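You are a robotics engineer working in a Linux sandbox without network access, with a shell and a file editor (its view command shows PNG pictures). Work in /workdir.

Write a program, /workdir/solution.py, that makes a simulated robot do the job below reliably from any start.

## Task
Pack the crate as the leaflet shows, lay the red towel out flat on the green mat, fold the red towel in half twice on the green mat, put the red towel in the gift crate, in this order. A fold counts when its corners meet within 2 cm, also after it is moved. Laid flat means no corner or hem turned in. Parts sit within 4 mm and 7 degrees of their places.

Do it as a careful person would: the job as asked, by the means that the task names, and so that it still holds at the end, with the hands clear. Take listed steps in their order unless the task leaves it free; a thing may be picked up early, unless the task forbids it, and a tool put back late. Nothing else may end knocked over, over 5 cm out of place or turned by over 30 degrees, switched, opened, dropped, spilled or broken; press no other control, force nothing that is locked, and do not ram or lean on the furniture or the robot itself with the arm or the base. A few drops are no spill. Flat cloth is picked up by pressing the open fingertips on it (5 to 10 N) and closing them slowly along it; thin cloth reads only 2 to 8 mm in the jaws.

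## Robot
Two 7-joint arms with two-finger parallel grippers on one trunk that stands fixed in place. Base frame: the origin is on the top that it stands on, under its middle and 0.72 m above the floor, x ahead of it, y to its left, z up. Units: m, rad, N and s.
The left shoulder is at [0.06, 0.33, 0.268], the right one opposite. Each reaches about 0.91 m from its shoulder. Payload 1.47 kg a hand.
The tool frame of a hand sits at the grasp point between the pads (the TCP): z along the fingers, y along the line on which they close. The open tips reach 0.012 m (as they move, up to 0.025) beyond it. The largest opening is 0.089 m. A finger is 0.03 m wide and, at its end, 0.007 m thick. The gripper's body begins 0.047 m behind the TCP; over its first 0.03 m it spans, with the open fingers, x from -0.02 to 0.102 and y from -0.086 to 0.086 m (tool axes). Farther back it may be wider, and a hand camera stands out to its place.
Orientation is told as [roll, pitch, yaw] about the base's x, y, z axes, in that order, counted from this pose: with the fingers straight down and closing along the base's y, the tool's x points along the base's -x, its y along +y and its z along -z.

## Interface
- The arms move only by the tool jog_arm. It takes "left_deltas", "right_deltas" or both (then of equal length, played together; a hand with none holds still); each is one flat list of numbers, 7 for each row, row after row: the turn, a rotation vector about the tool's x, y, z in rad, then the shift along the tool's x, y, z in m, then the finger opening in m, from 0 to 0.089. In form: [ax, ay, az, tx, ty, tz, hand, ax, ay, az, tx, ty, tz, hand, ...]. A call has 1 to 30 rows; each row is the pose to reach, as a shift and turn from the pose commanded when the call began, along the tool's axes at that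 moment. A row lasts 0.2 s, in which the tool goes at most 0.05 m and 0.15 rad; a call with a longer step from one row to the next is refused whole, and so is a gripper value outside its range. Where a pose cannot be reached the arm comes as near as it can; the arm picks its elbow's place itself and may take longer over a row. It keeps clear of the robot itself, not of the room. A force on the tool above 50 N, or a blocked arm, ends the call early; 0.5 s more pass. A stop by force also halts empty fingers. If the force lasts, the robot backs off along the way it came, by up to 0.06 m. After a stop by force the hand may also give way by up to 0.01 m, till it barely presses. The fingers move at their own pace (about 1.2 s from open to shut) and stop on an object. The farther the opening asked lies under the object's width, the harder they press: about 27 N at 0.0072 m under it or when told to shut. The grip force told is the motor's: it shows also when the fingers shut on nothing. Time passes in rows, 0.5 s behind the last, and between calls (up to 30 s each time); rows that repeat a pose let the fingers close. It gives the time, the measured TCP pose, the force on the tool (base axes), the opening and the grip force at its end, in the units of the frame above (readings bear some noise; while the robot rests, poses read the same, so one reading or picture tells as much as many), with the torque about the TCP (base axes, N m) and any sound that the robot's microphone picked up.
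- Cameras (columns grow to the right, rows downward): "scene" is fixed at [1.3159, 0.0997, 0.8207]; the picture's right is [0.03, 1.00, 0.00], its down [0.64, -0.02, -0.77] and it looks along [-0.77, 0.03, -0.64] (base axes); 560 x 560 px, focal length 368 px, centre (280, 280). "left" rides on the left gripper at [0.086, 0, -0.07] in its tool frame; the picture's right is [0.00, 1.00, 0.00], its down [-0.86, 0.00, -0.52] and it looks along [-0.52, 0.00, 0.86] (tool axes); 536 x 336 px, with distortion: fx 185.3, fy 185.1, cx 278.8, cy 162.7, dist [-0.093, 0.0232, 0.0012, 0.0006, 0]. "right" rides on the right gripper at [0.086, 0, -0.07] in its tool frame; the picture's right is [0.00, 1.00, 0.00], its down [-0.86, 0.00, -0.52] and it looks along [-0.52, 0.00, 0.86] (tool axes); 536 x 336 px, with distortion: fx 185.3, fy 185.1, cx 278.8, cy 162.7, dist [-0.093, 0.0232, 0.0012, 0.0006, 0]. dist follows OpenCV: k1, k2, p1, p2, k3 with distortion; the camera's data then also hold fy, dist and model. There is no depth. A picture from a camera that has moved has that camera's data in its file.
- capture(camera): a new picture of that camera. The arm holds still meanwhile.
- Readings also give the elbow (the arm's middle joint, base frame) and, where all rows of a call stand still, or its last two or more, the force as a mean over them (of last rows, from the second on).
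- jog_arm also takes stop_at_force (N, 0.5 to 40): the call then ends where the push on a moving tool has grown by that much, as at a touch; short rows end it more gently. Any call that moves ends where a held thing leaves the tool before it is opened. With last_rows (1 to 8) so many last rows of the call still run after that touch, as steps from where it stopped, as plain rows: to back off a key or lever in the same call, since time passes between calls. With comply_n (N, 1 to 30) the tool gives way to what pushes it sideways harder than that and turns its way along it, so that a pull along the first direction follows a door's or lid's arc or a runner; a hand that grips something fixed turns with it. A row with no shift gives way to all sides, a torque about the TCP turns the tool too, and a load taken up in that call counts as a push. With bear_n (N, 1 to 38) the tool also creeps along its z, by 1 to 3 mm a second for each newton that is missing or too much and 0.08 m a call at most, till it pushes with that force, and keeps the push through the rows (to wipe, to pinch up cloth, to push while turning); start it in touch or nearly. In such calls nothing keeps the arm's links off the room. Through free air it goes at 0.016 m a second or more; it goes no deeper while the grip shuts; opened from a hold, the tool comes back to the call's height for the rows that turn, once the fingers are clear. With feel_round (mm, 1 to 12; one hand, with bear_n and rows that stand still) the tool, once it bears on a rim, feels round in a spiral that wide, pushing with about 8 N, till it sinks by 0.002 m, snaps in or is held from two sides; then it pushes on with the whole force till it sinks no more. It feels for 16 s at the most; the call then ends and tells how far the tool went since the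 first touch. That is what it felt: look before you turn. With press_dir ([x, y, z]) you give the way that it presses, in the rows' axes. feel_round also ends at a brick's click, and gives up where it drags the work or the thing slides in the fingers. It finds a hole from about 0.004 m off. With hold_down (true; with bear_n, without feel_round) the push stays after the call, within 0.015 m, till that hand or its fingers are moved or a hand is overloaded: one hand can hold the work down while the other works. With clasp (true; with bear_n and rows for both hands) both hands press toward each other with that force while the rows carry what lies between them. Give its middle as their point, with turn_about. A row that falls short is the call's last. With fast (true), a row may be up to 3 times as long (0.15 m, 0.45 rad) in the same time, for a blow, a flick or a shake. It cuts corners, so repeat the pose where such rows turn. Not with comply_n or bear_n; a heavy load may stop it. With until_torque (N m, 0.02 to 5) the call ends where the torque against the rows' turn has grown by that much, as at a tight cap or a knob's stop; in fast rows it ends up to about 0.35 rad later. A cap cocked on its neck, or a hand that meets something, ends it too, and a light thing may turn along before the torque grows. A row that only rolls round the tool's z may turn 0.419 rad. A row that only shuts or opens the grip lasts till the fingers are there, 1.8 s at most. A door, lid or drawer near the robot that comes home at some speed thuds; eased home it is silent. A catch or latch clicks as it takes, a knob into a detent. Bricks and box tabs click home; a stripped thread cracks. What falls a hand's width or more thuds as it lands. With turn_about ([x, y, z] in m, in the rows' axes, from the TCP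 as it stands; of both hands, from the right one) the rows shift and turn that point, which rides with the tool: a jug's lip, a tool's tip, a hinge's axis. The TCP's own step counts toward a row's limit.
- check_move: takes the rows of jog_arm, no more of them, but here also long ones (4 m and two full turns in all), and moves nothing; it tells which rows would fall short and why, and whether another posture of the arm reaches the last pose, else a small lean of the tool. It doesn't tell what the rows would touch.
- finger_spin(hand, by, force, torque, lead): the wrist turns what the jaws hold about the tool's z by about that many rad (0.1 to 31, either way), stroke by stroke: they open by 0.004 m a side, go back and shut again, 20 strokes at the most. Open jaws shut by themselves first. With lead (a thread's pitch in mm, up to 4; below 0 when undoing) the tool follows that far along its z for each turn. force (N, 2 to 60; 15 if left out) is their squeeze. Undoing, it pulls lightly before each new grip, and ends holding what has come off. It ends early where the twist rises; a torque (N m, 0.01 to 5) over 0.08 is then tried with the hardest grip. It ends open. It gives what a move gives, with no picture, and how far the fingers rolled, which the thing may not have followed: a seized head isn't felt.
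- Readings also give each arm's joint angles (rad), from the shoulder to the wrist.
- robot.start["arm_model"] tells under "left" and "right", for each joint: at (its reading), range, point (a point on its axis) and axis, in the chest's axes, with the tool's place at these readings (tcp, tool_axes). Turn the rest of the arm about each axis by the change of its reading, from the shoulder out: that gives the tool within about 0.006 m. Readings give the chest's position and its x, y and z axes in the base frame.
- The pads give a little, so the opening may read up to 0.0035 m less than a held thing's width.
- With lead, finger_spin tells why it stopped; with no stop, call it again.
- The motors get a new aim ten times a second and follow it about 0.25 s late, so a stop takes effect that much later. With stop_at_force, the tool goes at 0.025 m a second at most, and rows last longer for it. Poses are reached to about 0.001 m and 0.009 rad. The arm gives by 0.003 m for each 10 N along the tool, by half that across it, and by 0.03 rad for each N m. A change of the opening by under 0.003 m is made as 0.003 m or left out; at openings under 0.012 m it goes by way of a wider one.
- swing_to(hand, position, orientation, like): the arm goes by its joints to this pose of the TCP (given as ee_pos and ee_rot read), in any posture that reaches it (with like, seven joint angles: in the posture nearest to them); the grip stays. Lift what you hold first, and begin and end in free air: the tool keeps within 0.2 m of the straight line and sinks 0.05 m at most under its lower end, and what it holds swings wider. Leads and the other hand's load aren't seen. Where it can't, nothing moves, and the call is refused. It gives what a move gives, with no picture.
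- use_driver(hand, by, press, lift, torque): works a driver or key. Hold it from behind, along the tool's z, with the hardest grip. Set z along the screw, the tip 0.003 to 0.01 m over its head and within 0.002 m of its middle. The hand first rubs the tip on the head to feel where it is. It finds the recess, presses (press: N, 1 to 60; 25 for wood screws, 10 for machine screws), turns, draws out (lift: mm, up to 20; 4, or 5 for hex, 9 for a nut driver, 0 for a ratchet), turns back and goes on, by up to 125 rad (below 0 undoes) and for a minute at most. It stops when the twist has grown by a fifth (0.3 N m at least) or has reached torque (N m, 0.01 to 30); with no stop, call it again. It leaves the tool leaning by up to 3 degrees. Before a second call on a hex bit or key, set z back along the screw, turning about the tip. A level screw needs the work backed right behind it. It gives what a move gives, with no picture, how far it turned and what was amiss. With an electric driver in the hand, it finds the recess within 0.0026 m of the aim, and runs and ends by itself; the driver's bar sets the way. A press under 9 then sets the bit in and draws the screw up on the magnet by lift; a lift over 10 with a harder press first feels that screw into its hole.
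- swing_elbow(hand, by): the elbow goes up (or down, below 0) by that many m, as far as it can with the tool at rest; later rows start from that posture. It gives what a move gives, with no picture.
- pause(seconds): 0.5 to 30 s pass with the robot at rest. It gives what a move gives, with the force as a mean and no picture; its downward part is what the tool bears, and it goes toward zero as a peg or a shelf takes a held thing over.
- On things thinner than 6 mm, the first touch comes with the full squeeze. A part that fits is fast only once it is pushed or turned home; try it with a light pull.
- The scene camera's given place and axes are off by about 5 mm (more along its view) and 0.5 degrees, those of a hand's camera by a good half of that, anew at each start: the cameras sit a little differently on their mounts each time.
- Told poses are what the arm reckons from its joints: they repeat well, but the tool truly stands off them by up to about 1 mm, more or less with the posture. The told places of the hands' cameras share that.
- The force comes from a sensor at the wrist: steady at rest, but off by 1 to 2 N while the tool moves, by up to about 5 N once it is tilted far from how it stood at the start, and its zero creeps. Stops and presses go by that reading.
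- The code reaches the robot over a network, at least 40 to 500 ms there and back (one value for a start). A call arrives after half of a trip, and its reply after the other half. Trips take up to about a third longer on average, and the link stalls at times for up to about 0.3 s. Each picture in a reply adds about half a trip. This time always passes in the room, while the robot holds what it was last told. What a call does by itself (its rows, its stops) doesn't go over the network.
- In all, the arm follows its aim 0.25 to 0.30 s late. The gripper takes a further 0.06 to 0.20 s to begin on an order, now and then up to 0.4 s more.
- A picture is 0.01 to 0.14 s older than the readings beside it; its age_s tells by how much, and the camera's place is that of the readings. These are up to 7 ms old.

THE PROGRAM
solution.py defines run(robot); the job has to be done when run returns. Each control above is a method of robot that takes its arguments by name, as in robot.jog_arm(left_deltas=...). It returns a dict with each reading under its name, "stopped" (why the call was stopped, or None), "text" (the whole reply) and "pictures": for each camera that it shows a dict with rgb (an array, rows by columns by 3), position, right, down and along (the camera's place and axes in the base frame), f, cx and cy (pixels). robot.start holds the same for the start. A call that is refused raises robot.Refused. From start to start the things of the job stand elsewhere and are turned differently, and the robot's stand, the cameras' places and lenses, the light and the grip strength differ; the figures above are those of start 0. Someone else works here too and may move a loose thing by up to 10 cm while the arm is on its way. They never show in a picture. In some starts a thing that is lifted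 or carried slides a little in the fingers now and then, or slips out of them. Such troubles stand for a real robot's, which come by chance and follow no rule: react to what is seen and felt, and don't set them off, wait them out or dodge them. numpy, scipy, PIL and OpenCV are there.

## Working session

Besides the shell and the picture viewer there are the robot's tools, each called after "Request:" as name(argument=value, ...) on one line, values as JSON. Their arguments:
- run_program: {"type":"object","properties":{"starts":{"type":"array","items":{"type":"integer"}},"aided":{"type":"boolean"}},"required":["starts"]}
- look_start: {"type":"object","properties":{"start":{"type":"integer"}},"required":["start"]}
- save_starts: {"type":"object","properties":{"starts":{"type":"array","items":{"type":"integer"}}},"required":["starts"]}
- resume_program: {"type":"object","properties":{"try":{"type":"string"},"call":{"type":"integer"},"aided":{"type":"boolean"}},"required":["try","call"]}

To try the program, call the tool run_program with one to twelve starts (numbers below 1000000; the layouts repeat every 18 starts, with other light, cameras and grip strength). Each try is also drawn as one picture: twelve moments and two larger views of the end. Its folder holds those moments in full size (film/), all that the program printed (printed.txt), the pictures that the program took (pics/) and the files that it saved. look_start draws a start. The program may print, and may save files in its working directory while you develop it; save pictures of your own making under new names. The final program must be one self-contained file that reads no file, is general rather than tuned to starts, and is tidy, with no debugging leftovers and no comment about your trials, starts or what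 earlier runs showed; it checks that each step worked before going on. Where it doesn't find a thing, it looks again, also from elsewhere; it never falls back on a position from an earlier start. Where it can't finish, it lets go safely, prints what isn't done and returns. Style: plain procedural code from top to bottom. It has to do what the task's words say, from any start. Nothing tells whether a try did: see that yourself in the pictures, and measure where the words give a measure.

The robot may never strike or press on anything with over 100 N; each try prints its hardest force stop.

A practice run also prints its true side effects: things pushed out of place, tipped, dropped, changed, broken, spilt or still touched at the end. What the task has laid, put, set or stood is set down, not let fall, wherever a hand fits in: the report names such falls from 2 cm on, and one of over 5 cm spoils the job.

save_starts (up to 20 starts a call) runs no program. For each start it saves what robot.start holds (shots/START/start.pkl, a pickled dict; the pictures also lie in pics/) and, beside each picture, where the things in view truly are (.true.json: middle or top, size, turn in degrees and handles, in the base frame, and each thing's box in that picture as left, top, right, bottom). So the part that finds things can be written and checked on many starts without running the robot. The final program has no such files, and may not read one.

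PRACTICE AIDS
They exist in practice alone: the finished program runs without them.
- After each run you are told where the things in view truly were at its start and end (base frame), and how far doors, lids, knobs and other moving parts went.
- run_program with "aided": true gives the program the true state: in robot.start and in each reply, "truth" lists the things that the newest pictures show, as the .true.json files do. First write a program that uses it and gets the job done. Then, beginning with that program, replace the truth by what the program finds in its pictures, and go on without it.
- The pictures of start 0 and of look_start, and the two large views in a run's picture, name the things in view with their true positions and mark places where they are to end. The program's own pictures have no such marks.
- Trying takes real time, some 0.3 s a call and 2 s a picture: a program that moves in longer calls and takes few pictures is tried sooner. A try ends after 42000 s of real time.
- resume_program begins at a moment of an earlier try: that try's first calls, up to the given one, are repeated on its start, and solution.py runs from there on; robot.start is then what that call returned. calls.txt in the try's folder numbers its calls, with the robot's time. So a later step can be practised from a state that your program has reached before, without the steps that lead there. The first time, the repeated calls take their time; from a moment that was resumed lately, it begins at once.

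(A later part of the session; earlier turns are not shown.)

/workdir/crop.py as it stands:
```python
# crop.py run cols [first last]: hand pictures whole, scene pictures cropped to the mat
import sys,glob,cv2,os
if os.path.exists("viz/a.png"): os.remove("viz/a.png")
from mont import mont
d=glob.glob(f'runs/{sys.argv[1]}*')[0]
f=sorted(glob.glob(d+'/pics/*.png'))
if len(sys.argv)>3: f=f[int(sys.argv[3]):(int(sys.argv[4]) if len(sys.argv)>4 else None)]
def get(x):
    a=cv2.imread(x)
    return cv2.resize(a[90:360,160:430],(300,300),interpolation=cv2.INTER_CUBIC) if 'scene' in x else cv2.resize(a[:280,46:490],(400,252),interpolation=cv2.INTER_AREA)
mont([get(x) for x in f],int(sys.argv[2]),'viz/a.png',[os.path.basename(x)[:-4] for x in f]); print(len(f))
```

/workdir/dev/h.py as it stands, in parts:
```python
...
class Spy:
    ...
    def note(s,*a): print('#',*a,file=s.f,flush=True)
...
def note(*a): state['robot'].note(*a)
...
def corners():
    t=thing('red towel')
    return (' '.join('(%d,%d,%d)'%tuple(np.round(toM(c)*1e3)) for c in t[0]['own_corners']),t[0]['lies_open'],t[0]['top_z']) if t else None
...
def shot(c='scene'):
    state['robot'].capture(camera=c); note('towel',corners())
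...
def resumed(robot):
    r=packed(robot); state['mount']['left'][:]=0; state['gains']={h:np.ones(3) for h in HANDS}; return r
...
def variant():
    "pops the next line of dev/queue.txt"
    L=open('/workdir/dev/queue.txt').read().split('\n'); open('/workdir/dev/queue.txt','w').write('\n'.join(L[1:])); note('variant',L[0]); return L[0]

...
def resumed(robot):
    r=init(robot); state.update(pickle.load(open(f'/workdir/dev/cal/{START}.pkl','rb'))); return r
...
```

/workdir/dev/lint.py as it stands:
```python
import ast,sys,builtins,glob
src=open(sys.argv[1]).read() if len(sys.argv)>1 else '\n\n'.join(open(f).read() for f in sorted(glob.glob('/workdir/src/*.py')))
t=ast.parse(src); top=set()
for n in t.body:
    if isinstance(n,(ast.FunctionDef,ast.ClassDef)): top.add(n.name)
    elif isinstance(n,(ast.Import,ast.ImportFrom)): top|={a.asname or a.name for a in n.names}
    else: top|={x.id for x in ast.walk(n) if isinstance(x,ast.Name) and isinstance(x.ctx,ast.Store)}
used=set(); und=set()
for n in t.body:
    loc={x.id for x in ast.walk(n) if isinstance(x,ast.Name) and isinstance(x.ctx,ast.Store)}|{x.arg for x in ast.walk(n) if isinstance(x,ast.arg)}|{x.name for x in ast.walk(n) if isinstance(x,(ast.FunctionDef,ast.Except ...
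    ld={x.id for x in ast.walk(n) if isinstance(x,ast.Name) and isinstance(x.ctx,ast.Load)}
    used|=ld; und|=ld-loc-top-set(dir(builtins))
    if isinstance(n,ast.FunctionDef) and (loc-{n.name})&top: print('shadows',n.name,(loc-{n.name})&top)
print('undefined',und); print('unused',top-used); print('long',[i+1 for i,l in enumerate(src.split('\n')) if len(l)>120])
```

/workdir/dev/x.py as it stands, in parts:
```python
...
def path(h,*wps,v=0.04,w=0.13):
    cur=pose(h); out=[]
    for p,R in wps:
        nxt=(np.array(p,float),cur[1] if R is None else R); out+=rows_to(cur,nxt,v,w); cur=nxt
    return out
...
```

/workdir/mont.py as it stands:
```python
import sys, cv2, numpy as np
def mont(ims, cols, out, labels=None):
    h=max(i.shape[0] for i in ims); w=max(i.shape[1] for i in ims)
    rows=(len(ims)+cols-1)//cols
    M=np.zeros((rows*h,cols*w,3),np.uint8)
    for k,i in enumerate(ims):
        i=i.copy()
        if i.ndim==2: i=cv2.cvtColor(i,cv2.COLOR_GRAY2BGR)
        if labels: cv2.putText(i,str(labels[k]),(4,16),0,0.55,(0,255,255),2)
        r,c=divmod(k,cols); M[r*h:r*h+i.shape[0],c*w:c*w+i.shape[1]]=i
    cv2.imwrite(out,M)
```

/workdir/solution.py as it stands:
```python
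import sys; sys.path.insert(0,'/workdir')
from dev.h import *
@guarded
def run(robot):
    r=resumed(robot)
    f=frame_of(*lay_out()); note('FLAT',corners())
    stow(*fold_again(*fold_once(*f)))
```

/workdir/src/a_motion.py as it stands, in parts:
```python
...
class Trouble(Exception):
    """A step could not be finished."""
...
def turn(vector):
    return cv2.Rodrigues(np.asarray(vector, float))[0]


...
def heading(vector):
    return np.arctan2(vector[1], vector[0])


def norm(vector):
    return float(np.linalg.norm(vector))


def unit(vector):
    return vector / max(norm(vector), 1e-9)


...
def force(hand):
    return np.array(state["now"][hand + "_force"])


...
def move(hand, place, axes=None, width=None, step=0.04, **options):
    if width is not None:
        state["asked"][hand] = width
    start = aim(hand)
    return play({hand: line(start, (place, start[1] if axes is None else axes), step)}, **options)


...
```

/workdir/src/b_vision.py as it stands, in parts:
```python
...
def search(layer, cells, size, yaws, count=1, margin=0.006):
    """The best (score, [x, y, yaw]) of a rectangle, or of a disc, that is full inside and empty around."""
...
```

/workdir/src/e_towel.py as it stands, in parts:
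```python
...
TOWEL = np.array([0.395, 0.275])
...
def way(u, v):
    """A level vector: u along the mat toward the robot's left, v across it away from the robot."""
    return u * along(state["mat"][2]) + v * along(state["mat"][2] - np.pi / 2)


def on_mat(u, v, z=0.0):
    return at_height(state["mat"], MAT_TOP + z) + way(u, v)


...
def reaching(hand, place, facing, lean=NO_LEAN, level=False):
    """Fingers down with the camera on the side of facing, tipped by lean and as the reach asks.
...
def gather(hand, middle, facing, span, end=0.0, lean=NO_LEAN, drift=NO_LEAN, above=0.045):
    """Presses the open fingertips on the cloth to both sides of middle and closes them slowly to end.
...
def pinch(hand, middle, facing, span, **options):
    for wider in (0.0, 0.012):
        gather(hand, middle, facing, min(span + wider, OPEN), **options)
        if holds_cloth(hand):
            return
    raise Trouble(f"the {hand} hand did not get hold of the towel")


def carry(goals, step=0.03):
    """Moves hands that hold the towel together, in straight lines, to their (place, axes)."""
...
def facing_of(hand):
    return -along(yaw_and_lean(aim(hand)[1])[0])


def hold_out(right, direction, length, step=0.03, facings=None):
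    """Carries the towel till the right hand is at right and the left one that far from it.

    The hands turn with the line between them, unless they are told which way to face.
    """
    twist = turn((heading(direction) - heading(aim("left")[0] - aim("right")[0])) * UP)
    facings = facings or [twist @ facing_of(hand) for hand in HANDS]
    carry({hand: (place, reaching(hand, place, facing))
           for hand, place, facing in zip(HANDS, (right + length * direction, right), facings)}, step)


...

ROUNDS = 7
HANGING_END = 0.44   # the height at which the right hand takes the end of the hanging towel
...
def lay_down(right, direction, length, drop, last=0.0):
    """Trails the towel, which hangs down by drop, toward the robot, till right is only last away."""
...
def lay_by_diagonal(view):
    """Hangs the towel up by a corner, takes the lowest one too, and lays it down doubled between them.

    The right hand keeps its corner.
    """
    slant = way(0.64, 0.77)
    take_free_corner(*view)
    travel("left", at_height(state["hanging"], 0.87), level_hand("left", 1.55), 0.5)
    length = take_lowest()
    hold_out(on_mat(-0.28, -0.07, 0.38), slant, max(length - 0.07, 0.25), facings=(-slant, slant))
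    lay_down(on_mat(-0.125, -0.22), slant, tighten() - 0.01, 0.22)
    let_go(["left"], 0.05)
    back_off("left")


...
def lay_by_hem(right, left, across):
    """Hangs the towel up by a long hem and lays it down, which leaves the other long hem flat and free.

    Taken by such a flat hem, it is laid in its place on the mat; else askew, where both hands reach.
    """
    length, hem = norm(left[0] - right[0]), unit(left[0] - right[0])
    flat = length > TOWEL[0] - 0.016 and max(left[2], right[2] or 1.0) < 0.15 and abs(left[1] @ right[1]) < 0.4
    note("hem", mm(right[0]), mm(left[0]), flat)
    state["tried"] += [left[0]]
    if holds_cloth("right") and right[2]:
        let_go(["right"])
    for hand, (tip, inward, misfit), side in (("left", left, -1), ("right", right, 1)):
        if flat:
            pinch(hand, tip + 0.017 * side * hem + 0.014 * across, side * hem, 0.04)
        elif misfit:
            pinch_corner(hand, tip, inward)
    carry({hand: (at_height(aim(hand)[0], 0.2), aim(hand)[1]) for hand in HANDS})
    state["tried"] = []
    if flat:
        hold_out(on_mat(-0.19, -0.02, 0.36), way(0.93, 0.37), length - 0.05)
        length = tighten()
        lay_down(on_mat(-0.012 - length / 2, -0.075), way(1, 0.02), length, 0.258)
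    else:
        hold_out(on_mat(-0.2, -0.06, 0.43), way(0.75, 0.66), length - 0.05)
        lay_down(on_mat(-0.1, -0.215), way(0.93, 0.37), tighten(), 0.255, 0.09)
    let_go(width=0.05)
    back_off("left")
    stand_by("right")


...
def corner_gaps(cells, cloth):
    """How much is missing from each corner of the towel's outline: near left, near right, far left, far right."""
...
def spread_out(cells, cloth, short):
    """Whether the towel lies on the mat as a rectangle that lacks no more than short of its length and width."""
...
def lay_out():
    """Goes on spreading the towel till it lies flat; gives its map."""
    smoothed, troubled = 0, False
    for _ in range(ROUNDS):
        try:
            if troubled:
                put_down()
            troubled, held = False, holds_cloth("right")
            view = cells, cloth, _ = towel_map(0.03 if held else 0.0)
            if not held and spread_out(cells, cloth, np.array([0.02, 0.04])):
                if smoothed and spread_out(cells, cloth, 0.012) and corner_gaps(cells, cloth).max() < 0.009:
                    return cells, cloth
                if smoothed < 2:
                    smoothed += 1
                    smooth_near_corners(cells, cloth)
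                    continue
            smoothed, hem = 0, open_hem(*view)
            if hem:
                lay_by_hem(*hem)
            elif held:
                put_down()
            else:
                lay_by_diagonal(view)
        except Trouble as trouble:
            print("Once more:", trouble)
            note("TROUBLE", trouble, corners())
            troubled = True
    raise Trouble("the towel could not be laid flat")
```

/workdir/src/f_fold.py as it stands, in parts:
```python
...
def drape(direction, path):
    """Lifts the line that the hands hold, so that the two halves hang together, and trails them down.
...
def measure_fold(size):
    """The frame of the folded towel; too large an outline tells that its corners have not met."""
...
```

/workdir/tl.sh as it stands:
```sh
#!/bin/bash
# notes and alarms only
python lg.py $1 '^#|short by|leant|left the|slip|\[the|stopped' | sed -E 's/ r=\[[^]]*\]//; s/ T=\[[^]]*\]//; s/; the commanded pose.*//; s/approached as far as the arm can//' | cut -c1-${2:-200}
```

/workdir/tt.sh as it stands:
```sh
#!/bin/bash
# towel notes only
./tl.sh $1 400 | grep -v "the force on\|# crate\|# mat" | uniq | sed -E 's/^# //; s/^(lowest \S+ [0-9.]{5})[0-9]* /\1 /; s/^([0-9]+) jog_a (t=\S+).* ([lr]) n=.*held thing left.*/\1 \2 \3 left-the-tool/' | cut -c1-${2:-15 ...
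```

View /workdir/viz/a.png

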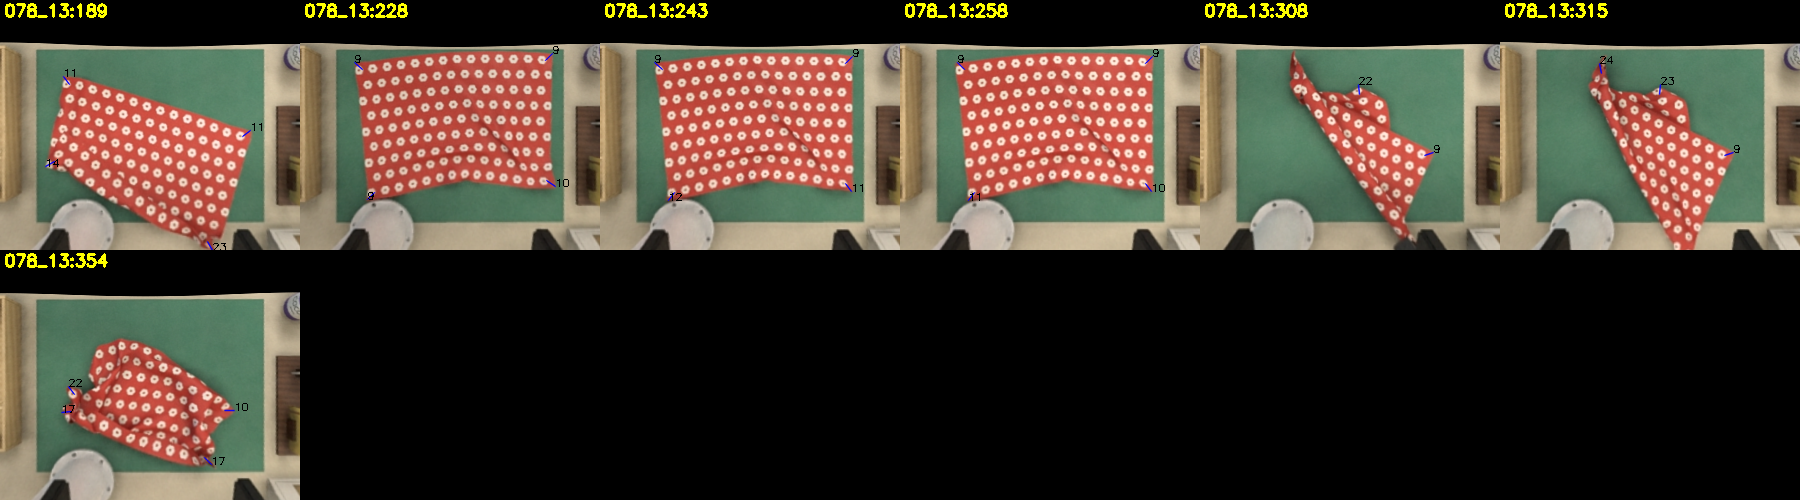

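```bash
cd /workdir; for r in 078_start13 076_start13; do echo $r; grep -n "taut" runs/$r/log.txt | head -1; n=$(grep -n "taut" runs/$r/log.txt | head -1 | cut -d: -f1); sed -n "$((n-12)),$((n+14))p" runs/$r/log.txt | grep -v "^#" | sed -E 's/ T=.* w=/ w=/; s/ q=.*//; s/ r=\[[^]]*\]//' | cut -c1-140; done
```

```text
078_start13
36:# taut 0.36 ('(155,100,92) (-203,21,101) (-196,-5,320) (156,120,331)', 0.11, 0.352)
19 jog_a t=319.5 (8) r n=1 p=[0.4179, 0.241, 0.0324] F=[0.1, -0.1, 0.6] w=0.002 g=23.9
20 jog_a t=320.4 (5) r n=1 p=[0.4179, 0.2407, 0.0413] F=[0.0, 0.1, 0.0] w=0.002 g=23.7
21 jog_a t=322.4 (12) l n=6 p=[0.2472, 0.5525, 0.2003] F=[0.6, 0.2, -0.2] w=0.0024 g=27.8
21 jog_a t=322.4 (12) r n=6 p=[0.4172, 0.2413, 0.1982] F=[0.3, 0.0, 0.1] w=0.002 g=24.2
22 swing t=323.5 (6) l n=0 p=[0.2472, 0.5525, 0.1997] F=[0.4, 0.3, -0.4] w=0.0024 g=28.2
23 jog_a t=325.5 (12) l n=6 p=[0.2761, 0.5326, 0.3634] F=[0.2, 0.1, -0.3] w=0.0024 g=28.2
23 jog_a t=325.5 (12) r n=6 p=[0.4101, 0.2203, 0.362] F=[-0.3, -0.1, -0.2] w=0.002 g=23.7
24 jog_a t=326.4 (6) l n=1 p=[0.2725, 0.5425, 0.363] F=[0.0, 0.0, -0.1] w=0.0024 g=28.3
25 swing t=327.3 (6) l n=0 p=[0.2725, 0.5422, 0.3629] F=[0.1, 0.1, 0.0] w=0.0024 g=27.8
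26 jog_a t=328.2 (5) l n=1 p=[0.2688, 0.5512, 0.3638] F=[0.8, -0.8, -0.1] w=0.0024 g=27.8
27 swing t=329.2 (6) l n=0 p=[0.2688, 0.5512, 0.3638] F=[0.7, -0.9, 0.0] w=0.0024 g=27.8
28 jog_a t=331.4 (15) l n=7 p=[0.3145, 0.614, 0.3577] F=[0.5, 0.0, -0.2] w=0.0024 g=28.2
28 jog_a t=331.4 (15) r n=7 p=[0.555, 0.3621, 0.3564] F=[0.2, 0.0, -0.4] w=0.002 g=24.1
29 jog_a t=333.1 (10) l n=5 p=[0.3138, 0.6138, 0.2572] F=[0.1, 0.1, 0.0] w=0.0024 g=27.9
29 jog_a t=333.1 (10) r n=5 p=[0.5562, 0.3621, 0.257] F=[0.4, -0.1, -0.4] w=0.002 g=24.3
30 jog_a t=336.8 (24) l n=15 p=[0.1636, 0.4701, 0.0648] F=[0.3, 0.4, -0.4] w=0.0024 g=27.9
30 jog_a t=336.8 (24) r n=15 p=[0.4043, 0.2183, 0.064] F=[0.1, -0.2, 0.4] w=0.002 g=23.8
31 jog_a t=338.5 (11) l n=5 p=[0.1302, 0.4381, 0.0406] F=[2.5, 3.3, 5.9] w=0.0024 g=28.4
31 jog_a t=338.5 (11) r n=5 p=[0.3685, 0.1837, 0.038] F=[0.5, 0.5, 1.0] w=0.002 g=23.7
32 jog_a t=341.0 (14) l n=1 p=[0.1302, 0.438, 0.041] F=[0.2, 0.2, 0.3] w=0.0496 g=0.1
32 jog_a t=341.0 (14) r n=1 p=[0.3692, 0.1834, 0.0373] F=[0.1, -0.1, 0.0] w=0.05 g=0.1
33 jog_a t=342.2 (4) l n=3 p=[0.1427, 0.4576, 0.1025] F=[0.3, 0.6, 0.2] w=0.0496 g=0.1
33 jog_a t=342.2 (4) r n=3 p=[0.3683, 0.1835, 0.1074] F=[0.0, -0.3, 0.4] w=0.05 g=0.0
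34 jog_a t=344.3 (2) l n=3 p=[0.201, 0.5485, 0.1191] F=[0.2, 0.2, 0.2] w=0.0496 g=0.0
076_start13
27:# taut 0.375 ('(165,117,93) (-201,-17,101) (-201,-16,329) (168,124,341)', 0.09, 0.354)
13 jog_a t=311.1 (6) r n=1 p=[0.4186, 0.2362, 0.0314] F=[-0.5, 0.1, 0.3] w=0.0124 g=0.2
14 jog_a t=312.6 (9) r n=1 p=[0.4186, 0.2365, 0.0325] F=[-0.6, 0.1, 0.0] w=0.0024 g=27.5
15 jog_a t=313.4 (6) r n=1 p=[0.4186, 0.237, 0.0415] F=[0.0, 0.3, 0.1] w=0.0024 g=27.9
16 jog_a t=315.3 (12) l n=6 p=[0.2485, 0.5528, 0.1996] F=[0.5, 0.4, -0.4] w=0.0024 g=28.2
16 jog_a t=315.3 (12) r n=6 p=[0.4175, 0.2362, 0.1968] F=[0.0, -0.5, -0.8] w=0.0024 g=27.8
17 swing t=316.6 (8) l n=0 p=[0.2487, 0.5528, 0.1989] F=[0.5, 0.3, -0.1] w=0.0024 g=27.8
18 jog_a t=318.6 (14) l n=6 p=[0.275, 0.5372, 0.3632] F=[0.5, 0.3, -0.2] w=0.0024 g=28.0
18 jog_a t=318.6 (14) r n=6 p=[0.4098, 0.2187, 0.3608] F=[0.1, 0.0, -0.3] w=0.0024 g=27.9
19 jog_a t=319.5 (6) l n=1 p=[0.2707, 0.5468, 0.3629] F=[0.5, 0.2, -0.1] w=0.0024 g=28.1
20 jog_a t=320.4 (6) l n=1 p=[0.2666, 0.5557, 0.3628] F=[0.4, -0.1, -0.3] w=0.0024 g=28.0
21 jog_a t=321.3 (6) l n=1 p=[0.2635, 0.5647, 0.3628] F=[1.0, -1.8, -0.3] w=0.0024 g=28.2
22 jog_a t=323.4 (12) l n=7 p=[0.3094, 0.6198, 0.3585] F=[0.5, 0.1, -0.2] w=0.0024 g=27.6
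22 jog_a t=323.4 (12) r n=7 p=[0.5603, 0.3564, 0.3606] F=[-0.6, -0.1, 0.5] w=0.0024 g=27.7
23 jog_a t=325.4 (12) l n=6 p=[0.3094, 0.6191, 0.2577] F=[0.8, 0.2, -0.1] w=0.0024 g=28.0
23 jog_a t=325.4 (12) r n=6 p=[0.5608, 0.356, 0.2578] F=[-0.2, -0.2, -0.4] w=0.0024 g=27.5
24 jog_a t=329.1 (23) l n=15 p=[0.1587, 0.4752, 0.0648] F=[0.2, 0.1, 0.0] w=0.0024 g=27.7
24 jog_a t=329.1 (23) r n=15 p=[0.4104, 0.2125, 0.0645] F=[-0.2, 0.1, 0.0] w=0.0024 g=28.2
25 jog_a t=331.0 (13) l n=6 p=[0.1229, 0.4413, 0.0384] F=[0.2, 0.7, 0.0] w=0.0024 g=28.0
25 jog_a t=331.0 (13) r n=6 p=[0.3768, 0.1796, 0.0412] F=[1.8, 1.8, 4.0] w=0.0032 g=27.9
26 jog_a t=333.7 (14) l n=1 p=[0.1231, 0.4408, 0.0384] F=[-0.3, 0.4, 0.2] w=0.05 g=0.0
26 jog_a t=333.7 (14) r n=1 p=[0.3773, 0.1804, 0.0431] F=[0.1, -0.4, -0.1] w=0.05 g=0.1
27 jog_a t=334.9 (4) l n=3 p=[0.1367, 0.4643, 0.1027] F=[-0.1, 0.1, -0.1] w=0.05 g=0.1
27 jog_a t=334.9 (4) r n=3 p=[0.3747, 0.1774, 0.107] F=[0.1, 0.0, -0.1] w=0.05 g=0.1
28 jog_a t=336.2 (1) l n=3 p=[0.1885, 0.5564, 0.1202] F=[-0.4, 0.4, -0.1] w=0.05 g=0.1
```

```bash
cd /workdir; cat > dev/ed.py <<'EOF'
"tiny editor for src/: replace whole functions or strings"
import re
class F:
    def __init__(s,p): s.p='/workdir/src/'+p; s.s=open(s.p).read()
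    def sub(s,name,new):
        m=re.search(r'^def %s\(.*?(?=^def |^# -----|^[A-Z_]+(, [A-Z_]+)* = |\Z)'%name,s.s,re.S|re.M); assert m,name
        s.s=s.s[:m.start()]+(new.strip('\n')+'\n\n\n' if new else '')+s.s[m.end():]; return s
    def rep(s,a,b):
        assert s.s.count(a)==1,(s.s.count(a),a); s.s=s.s.replace(a,b); return s
    def __enter__(s): return s
    def __exit__(s,t,*a):
        if t is None: open(s.p,'w').write(s.s.rstrip('\n')+'\n')
EOF
python - <<'EOF'
import sys; sys.path.insert(0,'dev')
from ed import F
with F('e_towel.py') as f:
    f.sub('hold_out','''
def overhang(axes):
    """How far the lean of a hand takes the cloth in its fingertips off the place under the grasp point."""
    return 0.02 * (axes[:, 2] + UP)


def held_at(hand):
    return aim(hand)[0] + overhang(aim(hand)[1])


def hold_out(right, direction, length, step=0.03, facings=None):
    """Carries the towel till the right hand holds it at right and the left one that far from there.

    The hands turn with the line between them, unless they are told which way to face.
    """
    twist = turn((heading(direction) - heading(held_at("left") - held_at("right"))) * UP)
    facings, goals = facings or [twist @ facing_of(hand) for hand in HANDS], {}
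    for hand, place, facing in zip(HANDS, (right + length * unit(direction), right), facings):
        axes = reaching(hand, place, facing)
        goals[hand] = place - overhang(axes), axes
    carry(goals, step)
''')
    f.sub('tighten','''
def tighten(step=0.01):
    """Draws the hands apart till the towel pulls at them; gives the length of cloth between them."""
    direction = unit(held_at("left") - held_at("right"))
    slack = (force("right") - force("left")) @ direction / 2
    while norm(held_at("left") - held_at("right")) < norm(TOWEL):
        move("left", aim("left")[0] + step * direction)
        if not all(map(holds_cloth, HANDS)):
            break
        if (force("right") - force("left")) @ direction / 2 > slack + 0.9:
            note("taut", round(norm(held_at("left") - held_at("right")), 3), corners())
            return norm(held_at("left") - held_at("right"))
    raise Trouble("the towel does not hang from both hands")
''')
    f.rep("slant, tighten() - 0.01, 0.22)","slant, tighten() - 0.022, 0.22)")
    f.rep("way(0.93, 0.37), tighten(), 0.255, 0.09)","way(0.93, 0.37), tighten() - 0.01, 0.255, 0.09)")
    f.rep('''way(0.93, 0.37), length - 0.05)
        length = tighten()
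        lay_down(on_mat(-0.012 - length / 2, -0.075), way(1, 0.02), length, 0.258)''','''way(0.93, 0.37), length - 0.048)
        length = tighten(0.005) - 0.001
        lay_down(on_mat(-0.008 - length / 2, -0.075), way(1, 0.03), length, 0.258)''')
    f.rep('''                if smoothed and spread_out(cells, cloth, 0.012) and corner_gaps(cells, cloth).max() < 0.009:
                    return cells, cloth''','''                if spread_out(cells, cloth, 0.018) and corner_gaps(cells, cloth).max() < 0.011:
                    return cells, cloth''')
    f.rep("ROUNDS = 7","ROUNDS = 3")
EOF
python dev/lint.py | head -1
```

```text
undefined {'mm', 'thing', 'note', 'spread', 'corners'}
```

Request:
resume_program(try="075_start13", call=152, aided=true)

```text
start 13: the program ran to its end; ended at 518 s after 121 calls; force stops 0; side effects: gc towel is still touched; picture: runs/079_start13/film.png
truly, at the start (base frame, m): long divider middle [0.544, 0.056, 0.031], turned -135.0 degrees; short divider middle [0.47, 0.067, 0.031], turned -135.0 degrees; short divider middle [0.428, 0.11, 0.031], turned -135.0 degrees; greeting board middle [0.527, 0.166, 0.049], turned 135.0 degrees; tea tin middle [0.661, 0.059, 0.035], turned -73.0 degrees; candle tin middle [0.694, 0.203, 0.031], turned -126.0 degrees; cocoa tin middle [0.61, 0.27, 0.033], turned -108.0 degrees; red towel middle [0.269, 0.386, 0.025], its own corners [[0.279, 0.375, 0.004], [0.181, 0.463, 0.009], [0.311, 0.311, 0.047], [0.346, 0.314, 0.004]], 20% lying open; green mat top [0.29, 0.368, 0.003], turned 135.0 degrees; gift crate leaflet middle [0.409, -0.148, 0.133], turned 136.0 degrees
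truly, at the end (base frame, m): long divider middle [0.544, 0.056, 0.031], turned -135.0 degrees; short divider middle [0.47, 0.067, 0.031], turned -135.0 degrees; short divider middle [0.428, 0.11, 0.031], turned -135.0 degrees; greeting board middle [0.527, 0.166, 0.049], turned 135.0 degrees; tea tin middle [0.661, 0.059, 0.035], turned -73.0 degrees; candle tin middle [0.694, 0.203, 0.031], turned -126.0 degrees; cocoa tin middle [0.61, 0.27, 0.033], turned -108.0 degrees; red towel middle [0.322, 0.226, 0.079], its own corners [[0.278, 0.293, 0.016], [0.265, 0.306, 0.013], [0.256, 0.298, 0.012], [0.246, 0.261, 0.023]], 12% lying open; green mat top [0.29, 0.368, 0.003], turned 135.0 degrees; gift crate top [0.064, 0.686, 0.005], turned 135.0 degrees; gift crate leaflet middle [0.409, -0.148, 0.133], turned 136.0 degrees
```

```bash
cd /workdir; ./tt.sh 079_start13 170; cat runs/079_start13/printed.txt | head
```

```text
map ((170,11,5) (-129,-225,20) (-204,7,1) (173,120,1),0.78,0.034)
spread (12,-47,0) [0.3829 0.2344] 0.934 [0.0025 0.0054 0.0074 0.0049]
pair (-201,10,2) (174,119,2) 1.0 0.18
hem (-201,10,2) (174,119,2) True
gathered left (161,100,2) 0.0024 27.9
gathered right (-181,1,2) 0.0 22.1
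gathered right (-181,1,2) 0.0024 28.5
taut 0.367 ((156,105,90) (-207,-12,102) (-206,-24,329) (161,122,329),0.09,0.353)
laid ((184,156,1) (-214,161,1) (-211,-74,10) (186,-66,4),0.86,0.03)
map ((184,156,1) (-214,161,1) (-212,-61,5) (185,-62,6),0.88,0.02)
spread (-16,42,0) [0.3922 0.2391] 1.002 [0.004 0.002 0.013 0.005]
smoothed left (171,-105,0) ((184,156,1) (-214,161,1) (-211,-59,4) (185,-66,7),0.88,0.02)
smoothed right (-206,-113,0) ((184,156,1) (-214,161,1) (-209,-110,12) (180,-113,11),0.99,0.015)
map ((184,156,1) (-214,161,1) (-209,-110,12) (180,-113,11),0.99,0.015)
spread (-16,25,0) [0.3897 0.2736] 1.0 [0.0013 0.0022 0.0057 0.0069]
FLAT ((184,156,1) (-214,161,1) (-209,-110,12) (180,-113,11),0.99,0.015)
gathered left (-15,137,0) 0.0024 28.2
gathered right (-17,-87,0) 0.0024 28.0
hangs ((-4,141,31) (-11,150,30) (3,-113,34) (44,-117,42),0.09,0.233)
map ((-8,153,2) (-11,153,1) (-11,-120,1) (-8,-120,14),0.51,0.017)
folded (-105,16,0) [0.0004 0.0005] 1.0 [0.0011 0.0032 0.0042 0.0021] 274
98 t=467.8 l left-the-tool
gathered left (-50,12,0) 0.0196 0.1
104 t=482.3 l left-the-tool
gathered left (-32,12,0) 0.0024 27.8
gathered right (-193,13,0) 0.002 22.8
hangs ((-45,-52,43) (-26,-52,40) (-25,-70,38) (-45,-98,50),0.12,0.188)
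FAILED Trouble(a hand would come too near its own base) [(run,7),(fold_again,1530),(drape,1490),(carry,1110)]
```

```bash
cd /workdir; for n in 043 044 045 046 047 048 049 050 051 052 056 057; do d=$(ls -d runs/${n}_*|head -1); echo "=== $d"; grep -v "^import\|^from\|^@\|^def run" $d/solution.py | cut -c1-210 | head -14; grep "^#" $d/log.txt | grep "towel\|FAILED" | tail -3 | cut -c1-130; done 2>&1 | head -190
```

```text
=== runs/043_start4
    r=resumed(robot)
    v=0.027
    pinch('left',M(-0.022-0.011,v),-U,V,0.05,1); shot('left'); pinch('right',M(-0.2,v),V,-U,0.042); shot()
    (pr,ar),(pl,al)=aim('right'),aim('left')
    def go(v,z,lean,step=0.03):
        carry({'right':(M(toM(pr)[0],v,z),tilt(ar,lean)),'left':(M(toM(pl)[0],v,z+0.01),tilt(al,lean))},step)
    go(v,0.12,0*V); go(-0.1,0.19,0*V); r.pause(seconds=1.5); shot(); shot('left')
    go(-0.1,0.165,0*V); go(-0.06,0.125,0.2*V,0.015); shot()
    go(0.04,0.04,0.5*V,0.02); shot('left')
    play({h:[(*aim(h),0.03)] for h in HANDS}); carry({h:(aim(h)[0]-0.08*aim(h)[1][:,2],aim(h)[1]) for h in HANDS}); stand_by('right')
    cells,cloth=towel_map('left',M(-0.1,0.0)); note('fold',corners())
    travel('left',*viewpoint(M(-0.1,-0.02,0.2),rad(-45),0.35),0.12,OPEN); shot('left')
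# towel ('(-9,-25,31) (-49,-103,1) (-40,-122,16) (-42,-136,35)', 0.17, 0.131)
# towel ('(-7,17,2) (-72,-91,1) (-28,-57,1) (-39,-45,30)', 0.26, 0.053)
# towel ('(-7,17,4) (-72,-91,1) (-28,-57,1) (-37,-46,28)', 0.3, 0.033)
=== runs/044_start4
    r=resumed(robot)
    u=-0.122; near=-0.112; far=0.166; d=0.032; span=0.046
    pinch('left',M(u,near+d-span/2),V,-U,span,0.09); shot('left')
    a=along_hem('left')
    move('left',M(u,-0.04,0.11),tilt(a,-0.2*V),step=0.02); shot()
    move('left',M(u,0.05,0.125),tilt(a,-0.6*V),step=0.02); shot()
    move('left',M(u,far-d-0.01,0.07),tilt(a,-0.8*V),step=0.02); shot('left')
    move('left',M(u,far-d+0.018,0.04),tilt(a,-0.7*V),step=0.01); shot('left')
    set_fingers('left',0.025); move('left',aim('left')[0]-0.07*aim('left')[1][:,2],step=0.015); shot('left')
    cells,cloth=towel_map('left',M(-0.1,0.1)); note('fold',corners())
    travel('left',*viewpoint(M(-0.1,0.08,0.2),rad(-45),0.35),0.12,OPEN); shot('left')
# towel ('(-24,165,2) (-29,168,1) (8,-42,6) (-91,72,14)', 0.34, 0.048)
# towel ('(-24,165,2) (-29,168,1) (6,-45,2) (-92,71,18)', 0.35, 0.036)
# towel ('(-24,165,2) (-29,168,1) (6,-45,2) (-92,71,18)', 0.35, 0.036)
=== runs/045_start4
def trial(name,edge,inw,toward,path,press):
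    # path: (outer, inner, lean) positions measured inward from the edge
    side=np.cross(inw,UP); yaw=heading(side if side@toward<0 else -side)
    def row(o,i,l,z): return (at_height(edge+((o+i)/2-0.022*l)*inw,z),tool_axes(yaw,l*inw),i-o)
    p=row(*path[0],0.06); travel('left',p[0],p[1],0.1,p[2]); descend('left',0.034,7)
    z=aim('left')[0][2]; play({'left':[row(*path[0],z)]*4},bear_n=press,hold_down=True)
    T=lambda: np.round([force('left')[2],1e3*(wrench('left')[1]@np.cross(inw,UP))/max(force('left')[2],1),aim('left')[0][2]*1e3],1)
    out=[T()]
    for a,b in zip(path,path[1:]):
        z=aim('left')[0][2]; rows=[row(*(np.array(a)+(np.array(b)-a)*k/5),z) for k in range(1,6)]
        play({'left':rows+rows[-1:]*2},bear_n=press,hold_down=True); out.append(T())
    play({'left':[(*aim('left'),0.0)]*4},bear_n=press); rise('left',0.06); set_fingers('left',0.0)
    note(name,opening('left'),state['now']['left_grip_force'],*out); look('left')
    move('left',at_height(aim('left')[0],0.036)); unpinch({'left':inw},0.04,5.0); look('left')
=== runs/046_start4
def both(hand,edge,inw,span=0.042,press=7):
    yaw=heading(inw)
    def row(c,l,z,w=span): return (at_height(edge+(c-0.022*l)*inw,z),tool_axes(yaw,l*inw),w)
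    p=row(0,-0.08,0.06); travel(hand,p[0],p[1],0.12,span); descend(hand,0.034,7); z=aim(hand)[0][2]
    rows=[row(0,-0.08,z)]*5+[row(c,-0.08,z) for c in np.linspace(0,0.023,6)[1:]]+[row(0.023,l,z) for l in np.linspace(-0.08,0.12,5)]+[row(0.023,0.12,z)]*2
    rows+=[row(0.023,0.12,z,w) for w in np.r_[np.linspace(span,0,9)[1:],0,0,0]]
    play({hand:rows},bear_n=press); rise(hand,0.04); note('both',opening(hand),state['now'][hand+'_grip_force'])
    r=resumed(robot)
    v=0.027
    both('left',M(-0.022,v),-U); shot('left'); pinch('right',M(-0.211,v),V,-U,0.042); shot()
    (pr,ar),(pl,al)=aim('right'),aim('left')
    def go(v,z,lean,step=0.03):
        carry({'right':(M(toM(pr)[0],v,z),tilt(ar,lean)),'left':(M(toM(pl)[0],v,z),tilt(al,lean))},step)
    go(v,0.12,0*V); go(-0.07,0.19,0*V); r.pause(seconds=1.5); shot(); shot('left')
# towel ('(-37,-67,2) (-172,37,1) (-89,-86,1) (-40,-105,6)', 0.22, 0.109)
# towel ('(-33,-39,3) (-172,37,1) (-90,-87,1) (-40,-52,16)', 0.28, 0.051)
# towel ('(-33,-39,2) (-171,37,1) (-89,-86,1) (-37,-53,17)', 0.3, 0.039)
=== runs/047_start4
def expose(hand,edge,inw,toward,span=0.06,by=0.04,press=7):
    side=np.cross(inw,UP); axes=tool_axes(heading(side if side@toward<0 else -side))
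    mid=edge+(0.014+span/2)*inw
    travel(hand,at_height(mid,0.06),axes,0.12,span); descend(hand,0.034,press); z=aim(hand)[0][2]
    ws=np.r_[[span]*4,np.linspace(span,span-by,9)[1:],[span-by]*2]
    play({hand:[(at_height(mid+(span-w)/2*inw,z),axes,w) for w in ws]},bear_n=press); rise(hand,0.1)
    r=resumed(robot)
    v=0.027
    expose('left',M(-0.022,v),-U,V); shot('left')
    travel('left',*viewpoint(M(-0.06,0.02,0.2),rad(-45)+np.pi,0.35),0.12,0.042); shot('left')
    pinch('left',M(-0.031,v),V,U,0.042); shot('left'); pinch('right',M(-0.211,v),V,-U,0.042); shot()
    (pr,ar),(pl,al)=aim('right'),aim('left')
    def go(v,z,lean,step=0.03):
        carry({'right':(M(toM(pr)[0],v,z),tilt(ar,lean)),'left':(M(toM(pl)[0],v,z),tilt(al,lean))},step)
# towel ('(-180,5,3) (-185,42,1) (-86,-103,1) (-93,-86,14)', 0.18, 0.106)
# towel ('(-180,7,2) (-185,42,1) (-94,-103,1) (-91,-87,9)', 0.19, 0.055)
# towel ('(-180,7,3) (-185,42,1) (-95,-103,1) (-88,-87,1)', 0.2, 0.056)
=== runs/048_start4
def expose(hand,edge,inw,toward,span=0.06,by=0.04,press=7):
    side=np.cross(inw,UP); axes=tool_axes(heading(side if side@toward<0 else -side))
    mid=edge+(0.014+span/2)*inw
    travel(hand,at_height(mid,0.06),axes,0.12,span); descend(hand,0.034,press); z=aim(hand)[0][2]
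    ws=np.r_[[span]*4,np.linspace(span,span-by,9)[1:],[span-by]*2]
    play({hand:[(at_height(mid+(span-w)/2*inw,z),axes,w) for w in ws]},bear_n=press); rise(hand,0.1)
    r=resumed(robot); h='left'
    v=0.027
    travel(h,M(0.08,0.08,0.05),tool_axes(rad(-135)),0.12,OPEN)
    for w in (0.089,0.075,0.06,0.045,0.03,0.015,0.0):
        set_fingers(h,w); descend(h,0.005,3,step=0.0015); note('w',w,pose(h)[0][2],force(h)[2]); rise(h,aim(h)[0][2]+0.008)
    expose('left',M(-0.022,v),-U,V)
    axes=tool_axes(rad(-45)); mid=M(-0.035,v)
    travel(h,at_height(mid,0.04),axes,0.12,0.05); descend(h,0.015,3,step=0.0015); note('touch',pose(h)[0][2],force(h)[2])
# towel ('(-16,130,1) (-29,168,1) (-19,-111,1) (-16,-56,14)', 0.49, 0.057)
=== runs/049_start4
def ext(w): return np.interp(w,[0.015,0.03,0.045,0.06,0.075,0.089],[0.025,0.0247,0.0235,0.0212,0.0172,0.0121])
def sweep(hand,middle,axes,span,end=0.0,shift=np.zeros(3),press=7):
    tips=lambda w,z: at_height(middle+(span-w)/2*shift,z)-ext(w)*axes[:,2]
    travel(hand,tips(span,0.022),axes,0.12,span); descend(hand,0.015,3,step=0.0015)
    z=(aim(hand)[0]+ext(span)*axes[:,2])[2]
    ws=np.r_[[span]*3,np.linspace(span,end,int((span-end)/0.005)+1)[1:],[end]*2]
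    play({hand:[(tips(w,z),axes,w) for w in ws]},bear_n=press); note('swept',hand,opening(hand),force(hand),state['now'][hand+'_grip_force'])
    rise(hand,0.045)
    r=resumed(robot)
    v=0.027
    sweep('left',M(-0.022-0.044,v),tool_axes(rad(-135)),0.06,0.02,-U)
    sweep('left',M(-0.022-0.026,v),tool_axes(rad(-45),-0.25*U),0.05); shot('left')
    sweep('right',M(-0.211,v),tool_axes(rad(135)),0.05); shot()
    (pr,ar),(pl,al)=aim('right'),aim('left')
# towel ('(-28,-43,1) (-21,-68,1) (-22,-83,1) (-33,-100,6)', 0.17, 0.11)
# towel ('(-26,-28,1) (-20,-45,1) (-18,-48,2) (-30,-44,18)', 0.25, 0.038)
# towel ('(-26,-28,1) (-20,-44,1) (-18,-47,2) (-30,-44,16)', 0.25, 0.036)
=== runs/050_start4
    r=resumed(robot); h='left'
    cells,cloth=towel_map(h,M(-0.1,0.0)); P=np.array([toM(p) for p in cells[cloth]]); lo,hi=np.percentile(P,1,0),np.percentile(P,99,0); note(lo,hi,corners())
    u=(lo[0]+hi[0])/2; e=np.percentile(P[abs(P[:,0]-u)<0.02,1],99)
    ax=tool_axes(rad(135),-0.08*V)
    sweep(h,M(u,e-0.016),ax,0.05,0.0,-V); shot(h)
    move(h,M(u,0.02,0.2),step=0.02); r.pause(seconds=1); shot(); shot(h); note(spread())
    travel(h,M(0.385,0.0,0.21),ax,0.21); r.pause(seconds=1); shot()
    move(h,M(0.385,0.0,0.15),step=0.015); shot()
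    move(h,M(0.385,0.115,0.036),step=0.012); shot()
    play({h:[(*aim(h),0.03)]}); rise(h,0.15); shot(h); note(spread())
    cells,cloth=towel_map(h,M(0.385,0.06))
# towel ('(469,8,18) (462,-3,3) (457,-11,3) (459,-36,18)', 0.11, 0.152)
# towel ('(484,45,5) (463,-1,3) (458,-8,3) (451,1,19)', 0.22, 0.049)
# towel ('(482,45,5) (461,0,3) (456,-8,3) (449,2,20)', 0.24, 0.043)
=== runs/051_start4
    r=resumed(robot); h='right'
    travel('left',M(0.2,0.1,0.25),tool_axes(rad(-135)),0.25)
    c=M(-0.025,-0.103,0.01); stand_by(h)
    for yaw,tl in ((135,0.0),(225,0.3),(315,0.0)):
        ax=tool_axes(rad(yaw),tl*V)
        travel(h,c-0.06*ax[:,2]-0.03*ax[:,0],ax,0.15,OPEN); shot(h)
    ax=tool_axes(rad(135))
    travel(h,M(-0.03,-0.10,0.07),ax,0.1,0.0); descend(h,0.01,8,step=0.002); play({h:[aim(h)]*8},bear_n=10); shot(h); rise(h,0.08); shot(h)
    move(h,M(-0.045,-0.07,0.06)); descend(h,0.01,3,step=0.002); z=aim(h)[0][2]
    play({h:line(aim(h),(at_height(M(-0.01,-0.135),z),ax),0.006)},bear_n=2); rise(h,0.08); shot(h)
# FAILED Trouble('the right arm could not go where it was sent') [('run', 10), ('travel', 188)]
=== runs/052_start4
    r=resumed(robot); h='left'
    c=M(-0.025,-0.103,0.01)
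    for yaw,tl in ((135,0.0),(225,0.0)):
        ax=tool_axes(rad(yaw),tl*V)
        travel(h,c-0.04*ax[:,2]-0.02*ax[:,0],ax,0.12,OPEN); shot(h)
    ax=tool_axes(rad(225))
    travel(h,M(-0.03,-0.10,0.07),ax,0.1,0.0); descend(h,0.01,8,step=0.002); play({h:[aim(h)]*8},bear_n=10); shot(h); rise(h,0.08); set_fingers(h,OPEN); shot(h)
    move(h,M(-0.045,-0.07,0.06),width=0.0); descend(h,0.01,3,step=0.002); z=aim(h)[0][2]
    play({h:line(aim(h),(at_height(M(-0.01,-0.125),z),ax),0.006)},bear_n=2); rise(h,0.08); set_fingers(h,OPEN); shot(h)
# FAILED Trouble('the left arm could not go where it was sent') [('run', 9), ('travel', 188)]
=== runs/056_start4
    r=resumed(robot); h='left'; k=variant()
    lo=np.array([-0.2131,-0.0495]); hi=np.array([-0.0166,0.0919]); mid=(lo+hi)/2
    shift=np.array([0.385,0.065])-mid
    if k=='A': e,inw,L=np.array([lo[0],mid[1]]),np.array([1,0.]),0.198
    if k=='E': e,inw,L=np.array([hi[0],mid[1]-0.02]),np.array([-1,0.]),0.198
    if k=='D': e,inw,L=np.array([mid[0]+0.03,lo[1]]),np.array([0,1.]),0.14
    W=inw[0]*U+inw[1]*V
    cam=np.cross(W,UP); cam=cam*np.sign(cam@(V-0.5*U)) if k!='D' else -U
    ax=tool_axes(heading(-cam),0.08*W)
    sweep(h,M(*e)+0.016*W,ax,0.05,0.0,W); shot(h)
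    move(h,M(*e,L+0.06)+0.5*L*W,step=0.02); r.pause(seconds=1); shot(); note(spread())
    far=M(*(e+shift))+(L-0.03)*W
    travel(h,far+(L+0.07)*UP,ax,L+0.07); r.pause(seconds=1); shot()
    move(h,far+(L+0.012)*UP,step=0.015); shot()
# towel ('(458,40,4) (449,12,9) (467,-11,26) (489,1,43)', 0.07, 0.219)
# towel ('(457,40,3) (458,11,3) (451,-8,3) (451,6,23)', 0.21, 0.057)
# towel ('(457,40,3) (458,11,3) (451,-8,3) (450,6,23)', 0.25, 0.041)
=== runs/057_start4
    r=resumed(robot); h='left'; k=variant()
    lo=np.array([-0.2131,-0.0495]); hi=np.array([-0.0166,0.0919]); mid=(lo+hi)/2
    shift=np.array([0.385,0.065])-mid
    if k=='A': e,inw,L=np.array([lo[0],mid[1]]),np.array([1,0.]),0.198
    if k=='E': e,inw,L=np.array([hi[0],mid[1]-0.02]),np.array([-1,0.]),0.198
    if k=='D': e,inw,L=np.array([mid[0]+0.03,lo[1]]),np.array([0,1.]),0.14
    W=inw[0]*U+inw[1]*V
    cam=np.cross(W,UP); cam=cam*np.sign(cam@(V-0.5*U)) if k!='D' else -U
    ax=tool_axes(heading(-cam),0.08*W)
    sweep(h,M(*e)+0.016*W,ax,0.05,0.0,W); shot(h)
    move(h,M(*e,L+0.06)+0.5*L*W,step=0.02); r.pause(seconds=1); shot(); note(spread())
    far=M(*(e+shift))+(L-0.03)*W
    travel(h,far+(L+0.07)*UP,ax,L+0.07); r.pause(seconds=1); shot()
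    move(h,far+(L+0.012)*UP,step=0.015); shot()
# towel ('(377,104,30) (337,69,147) (330,9,196) (320,7,219)', 0.13, 0.222)
# towel ('(356,159,3) (429,26,3) (468,10,23) (452,8,47)', 0.25, 0.057)
# towel ('(358,158,3) (427,25,3) (484,8,8) (477,8,24)', 0.27, 0.057)
```

```bash
cd /workdir; grep -n "capture" runs/079_start13/calls.txt | tail -4; cat > solution.py <<'EOF'
import sys; sys.path.insert(0,'/workdir')
from dev.h import *
@guarded
def run(robot):
    r=resumed(robot); push,depth,lean,shift,drag=map(float,variant().split())
    middle,axes,sides=M(-0.105,0.016),np.array([U,V]),np.array([0.1979,0.2755])
    middle = middle - shift * axes[1]
    open_end, fold = (middle + side * sides[0] / 2 * axes[0] for side in (1, -1))
    gather("left", open_end - (0.014+(push+0.02)/2) * axes[0], axes[1], push+0.02, end=0.02, drift=-axes[0]); note('pushed',corners())
    pinch("left", open_end - depth * axes[0], axes[0], 0.045, lean=-lean * axes[0]); shot('left')
    pinch("right", fold + 0.011 * axes[0], -axes[0], 0.05)
    drape(way(1, 0), [((-0.118, v, z), (way(lean*0.8, l*0.5),way(0,l)), step) for v, z, l, step in (
        (0.02, 0.12, 0.0, 0.03), (-0.08, 0.19, 0.0, 0.03), (-0.09, 0.16, 0.0, 0.03), (-0.055, 0.115, 0.0, 0.015),
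        (0.03, 0.04, 0.15, 0.02),(0.03+drag,0.036,0.25,0.01))])
    measure_fold(TOWEL / 2)
EOF
printf '0.035 0.001 0.0 0.0 0.025\n0.04 0.026 0.25 0.0 0.025\n' > dev/queue.txt
```

```text
155:155 282.1 s capture
199:199 367.5 s capture
214:214 394.9 s capture
245:245 456.6 s capture
```

Request:
resume_program(try="079_start13", call=245, aided=true)

```text
start 13: the program ran to its end; ended at 535 s after 37 calls; force stops 0; side effects: none; picture: runs/080_start13/film.png
truly, at the start (base frame, m): long divider middle [0.544, 0.056, 0.031], turned -135.0 degrees; short divider middle [0.47, 0.067, 0.031], turned -135.0 degrees; short divider middle [0.428, 0.11, 0.031], turned -135.0 degrees; greeting board middle [0.527, 0.166, 0.049], turned 135.0 degrees; tea tin middle [0.661, 0.059, 0.035], turned -73.0 degrees; candle tin middle [0.694, 0.203, 0.031], turned -126.0 degrees; cocoa tin middle [0.61, 0.27, 0.033], turned -108.0 degrees; red towel middle [0.269, 0.386, 0.025], its own corners [[0.279, 0.375, 0.004], [0.181, 0.463, 0.009], [0.311, 0.311, 0.047], [0.346, 0.314, 0.004]], 20% lying open; green mat top [0.29, 0.368, 0.003], turned 135.0 degrees; gift crate leaflet middle [0.409, -0.148, 0.133], turned 136.0 degrees
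truly, at the end (base frame, m): long divider middle [0.544, 0.056, 0.031], turned -135.0 degrees; short divider middle [0.47, 0.067, 0.031], turned -135.0 degrees; short divider middle [0.428, 0.11, 0.031], turned -135.0 degrees; greeting board middle [0.527, 0.166, 0.049], turned 135.0 degrees; tea tin middle [0.661, 0.059, 0.035], turned -73.0 degrees; candle tin middle [0.694, 0.203, 0.031], turned -126.0 degrees; cocoa tin middle [0.61, 0.27, 0.033], turned -108.0 degrees; red towel middle [0.381, 0.287, 0.012], its own corners [[0.3, 0.339, 0.004], [0.269, 0.311, 0.004], [0.264, 0.313, 0.005], [0.272, 0.298, 0.017]], 25% lying open; green mat top [0.29, 0.368, 0.003], turned 135.0 degrees; gift crate top [0.064, 0.686, 0.005], turned 135.0 degrees; gift crate leaflet middle [0.409, -0.148, 0.133], turned 136.0 degrees
```

Request:
resume_program(try="079_start13", call=245, aided=true)

```text
start 13: the program ran to its end; ended at 538 s after 37 calls; force stops 0; side effects: none; picture: runs/081_start13/film.png
truly, at the start (base frame, m): long divider middle [0.544, 0.056, 0.031], turned -135.0 degrees; short divider middle [0.47, 0.067, 0.031], turned -135.0 degrees; short divider middle [0.428, 0.11, 0.031], turned -135.0 degrees; greeting board middle [0.527, 0.166, 0.049], turned 135.0 degrees; tea tin middle [0.661, 0.059, 0.035], turned -73.0 degrees; candle tin middle [0.694, 0.203, 0.031], turned -126.0 degrees; cocoa tin middle [0.61, 0.27, 0.033], turned -108.0 degrees; red towel middle [0.269, 0.386, 0.025], its own corners [[0.279, 0.375, 0.004], [0.181, 0.463, 0.009], [0.311, 0.311, 0.047], [0.346, 0.314, 0.004]], 20% lying open; green mat top [0.29, 0.368, 0.003], turned 135.0 degrees; gift crate leaflet middle [0.409,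 -0.148, 0.133], turned 136.0 degrees
truly, at the end (base frame, m): long divider middle [0.544, 0.056, 0.031], turned -135.0 degrees; short divider middle [0.47, 0.067, 0.031], turned -135.0 degrees; short divider middle [0.428, 0.11, 0.031], turned -135.0 degrees; greeting board middle [0.527, 0.166, 0.049], turned 135.0 degrees; tea tin middle [0.661, 0.059, 0.035], turned -73.0 degrees; candle tin middle [0.694, 0.203, 0.031], turned -126.0 degrees; cocoa tin middle [0.61, 0.27, 0.033], turned -108.0 degrees; red towel middle [0.375, 0.297, 0.014], its own corners [[0.333, 0.359, 0.012], [0.259, 0.312, 0.004], [0.258, 0.315, 0.005], [0.268, 0.304, 0.012]], 25% lying open; green mat top [0.29, 0.368, 0.003], turned 135.0 degrees; gift crate top [0.064, 0.686, 0.005], turned 135.0 degrees; gift crate leaflet middle [0.409, -0.148, 0.133], turned 136.0 degrees
```

```bash
cd /workdir; for r in 080 081; do ./tt.sh ${r}_start13 170; done; python crop.py 080_start13 3
```

```text
variant 0.035 0.001 0.0 0.0 0.025
5 t=467.3 l left-the-tool
gathered left (-48,16,0) 0.0196 0.1
pushed ((-5,142,1) (-11,153,1) (-11,-120,1) (-9,-105,21),0.5,0.032)
gathered left (-7,16,0) 0.0024 27.8
towel ((4,126,1) (-1,134,1) (-4,-105,1) (-1,-95,18),0.47,0.043)
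gathered right (-193,16,0) 0.0024 7.4
hangs ((-28,-47,53) (-22,-59,44) (-23,-78,41) (-35,-124,53),0.14,0.184)
map ((-28,-13,1) (-25,-55,1) (-21,-57,2) (-37,-62,14),0.25,0.039)
folded (-119,4,0) [-0.0021  0.0005] 0.993 [0.0141 0.0024 0.0054 0.0062] 51
variant 0.04 0.026 0.25 0.0 0.025
5 t=467.9 l left-the-tool
gathered left (-50,16,0) 0.0192 0.1
pushed ((-8,141,3) (-11,153,1) (-11,-120,1) (-8,-107,18),0.5,0.024)
11 t=487.1 l left-the-tool
gathered left (-32,16,0) 0.004 27.9
towel ((-1,127,2) (-4,134,1) (-1,-100,1) (-1,-89,18),0.47,0.034)
gathered right (-193,16,0) 0.0024 9.2
hangs ((-28,-39,52) (-10,-62,43) (-9,-81,43) (-40,-143,58),0.15,0.182)
map ((-37,24,9) (-18,-62,1) (-15,-60,2) (-30,-61,9),0.25,0.039)
folded (-109,7,0) [-0.0018 -0.0013] 0.981 [0.0071 0.0032 0.0078 0.0055] 88
3
```

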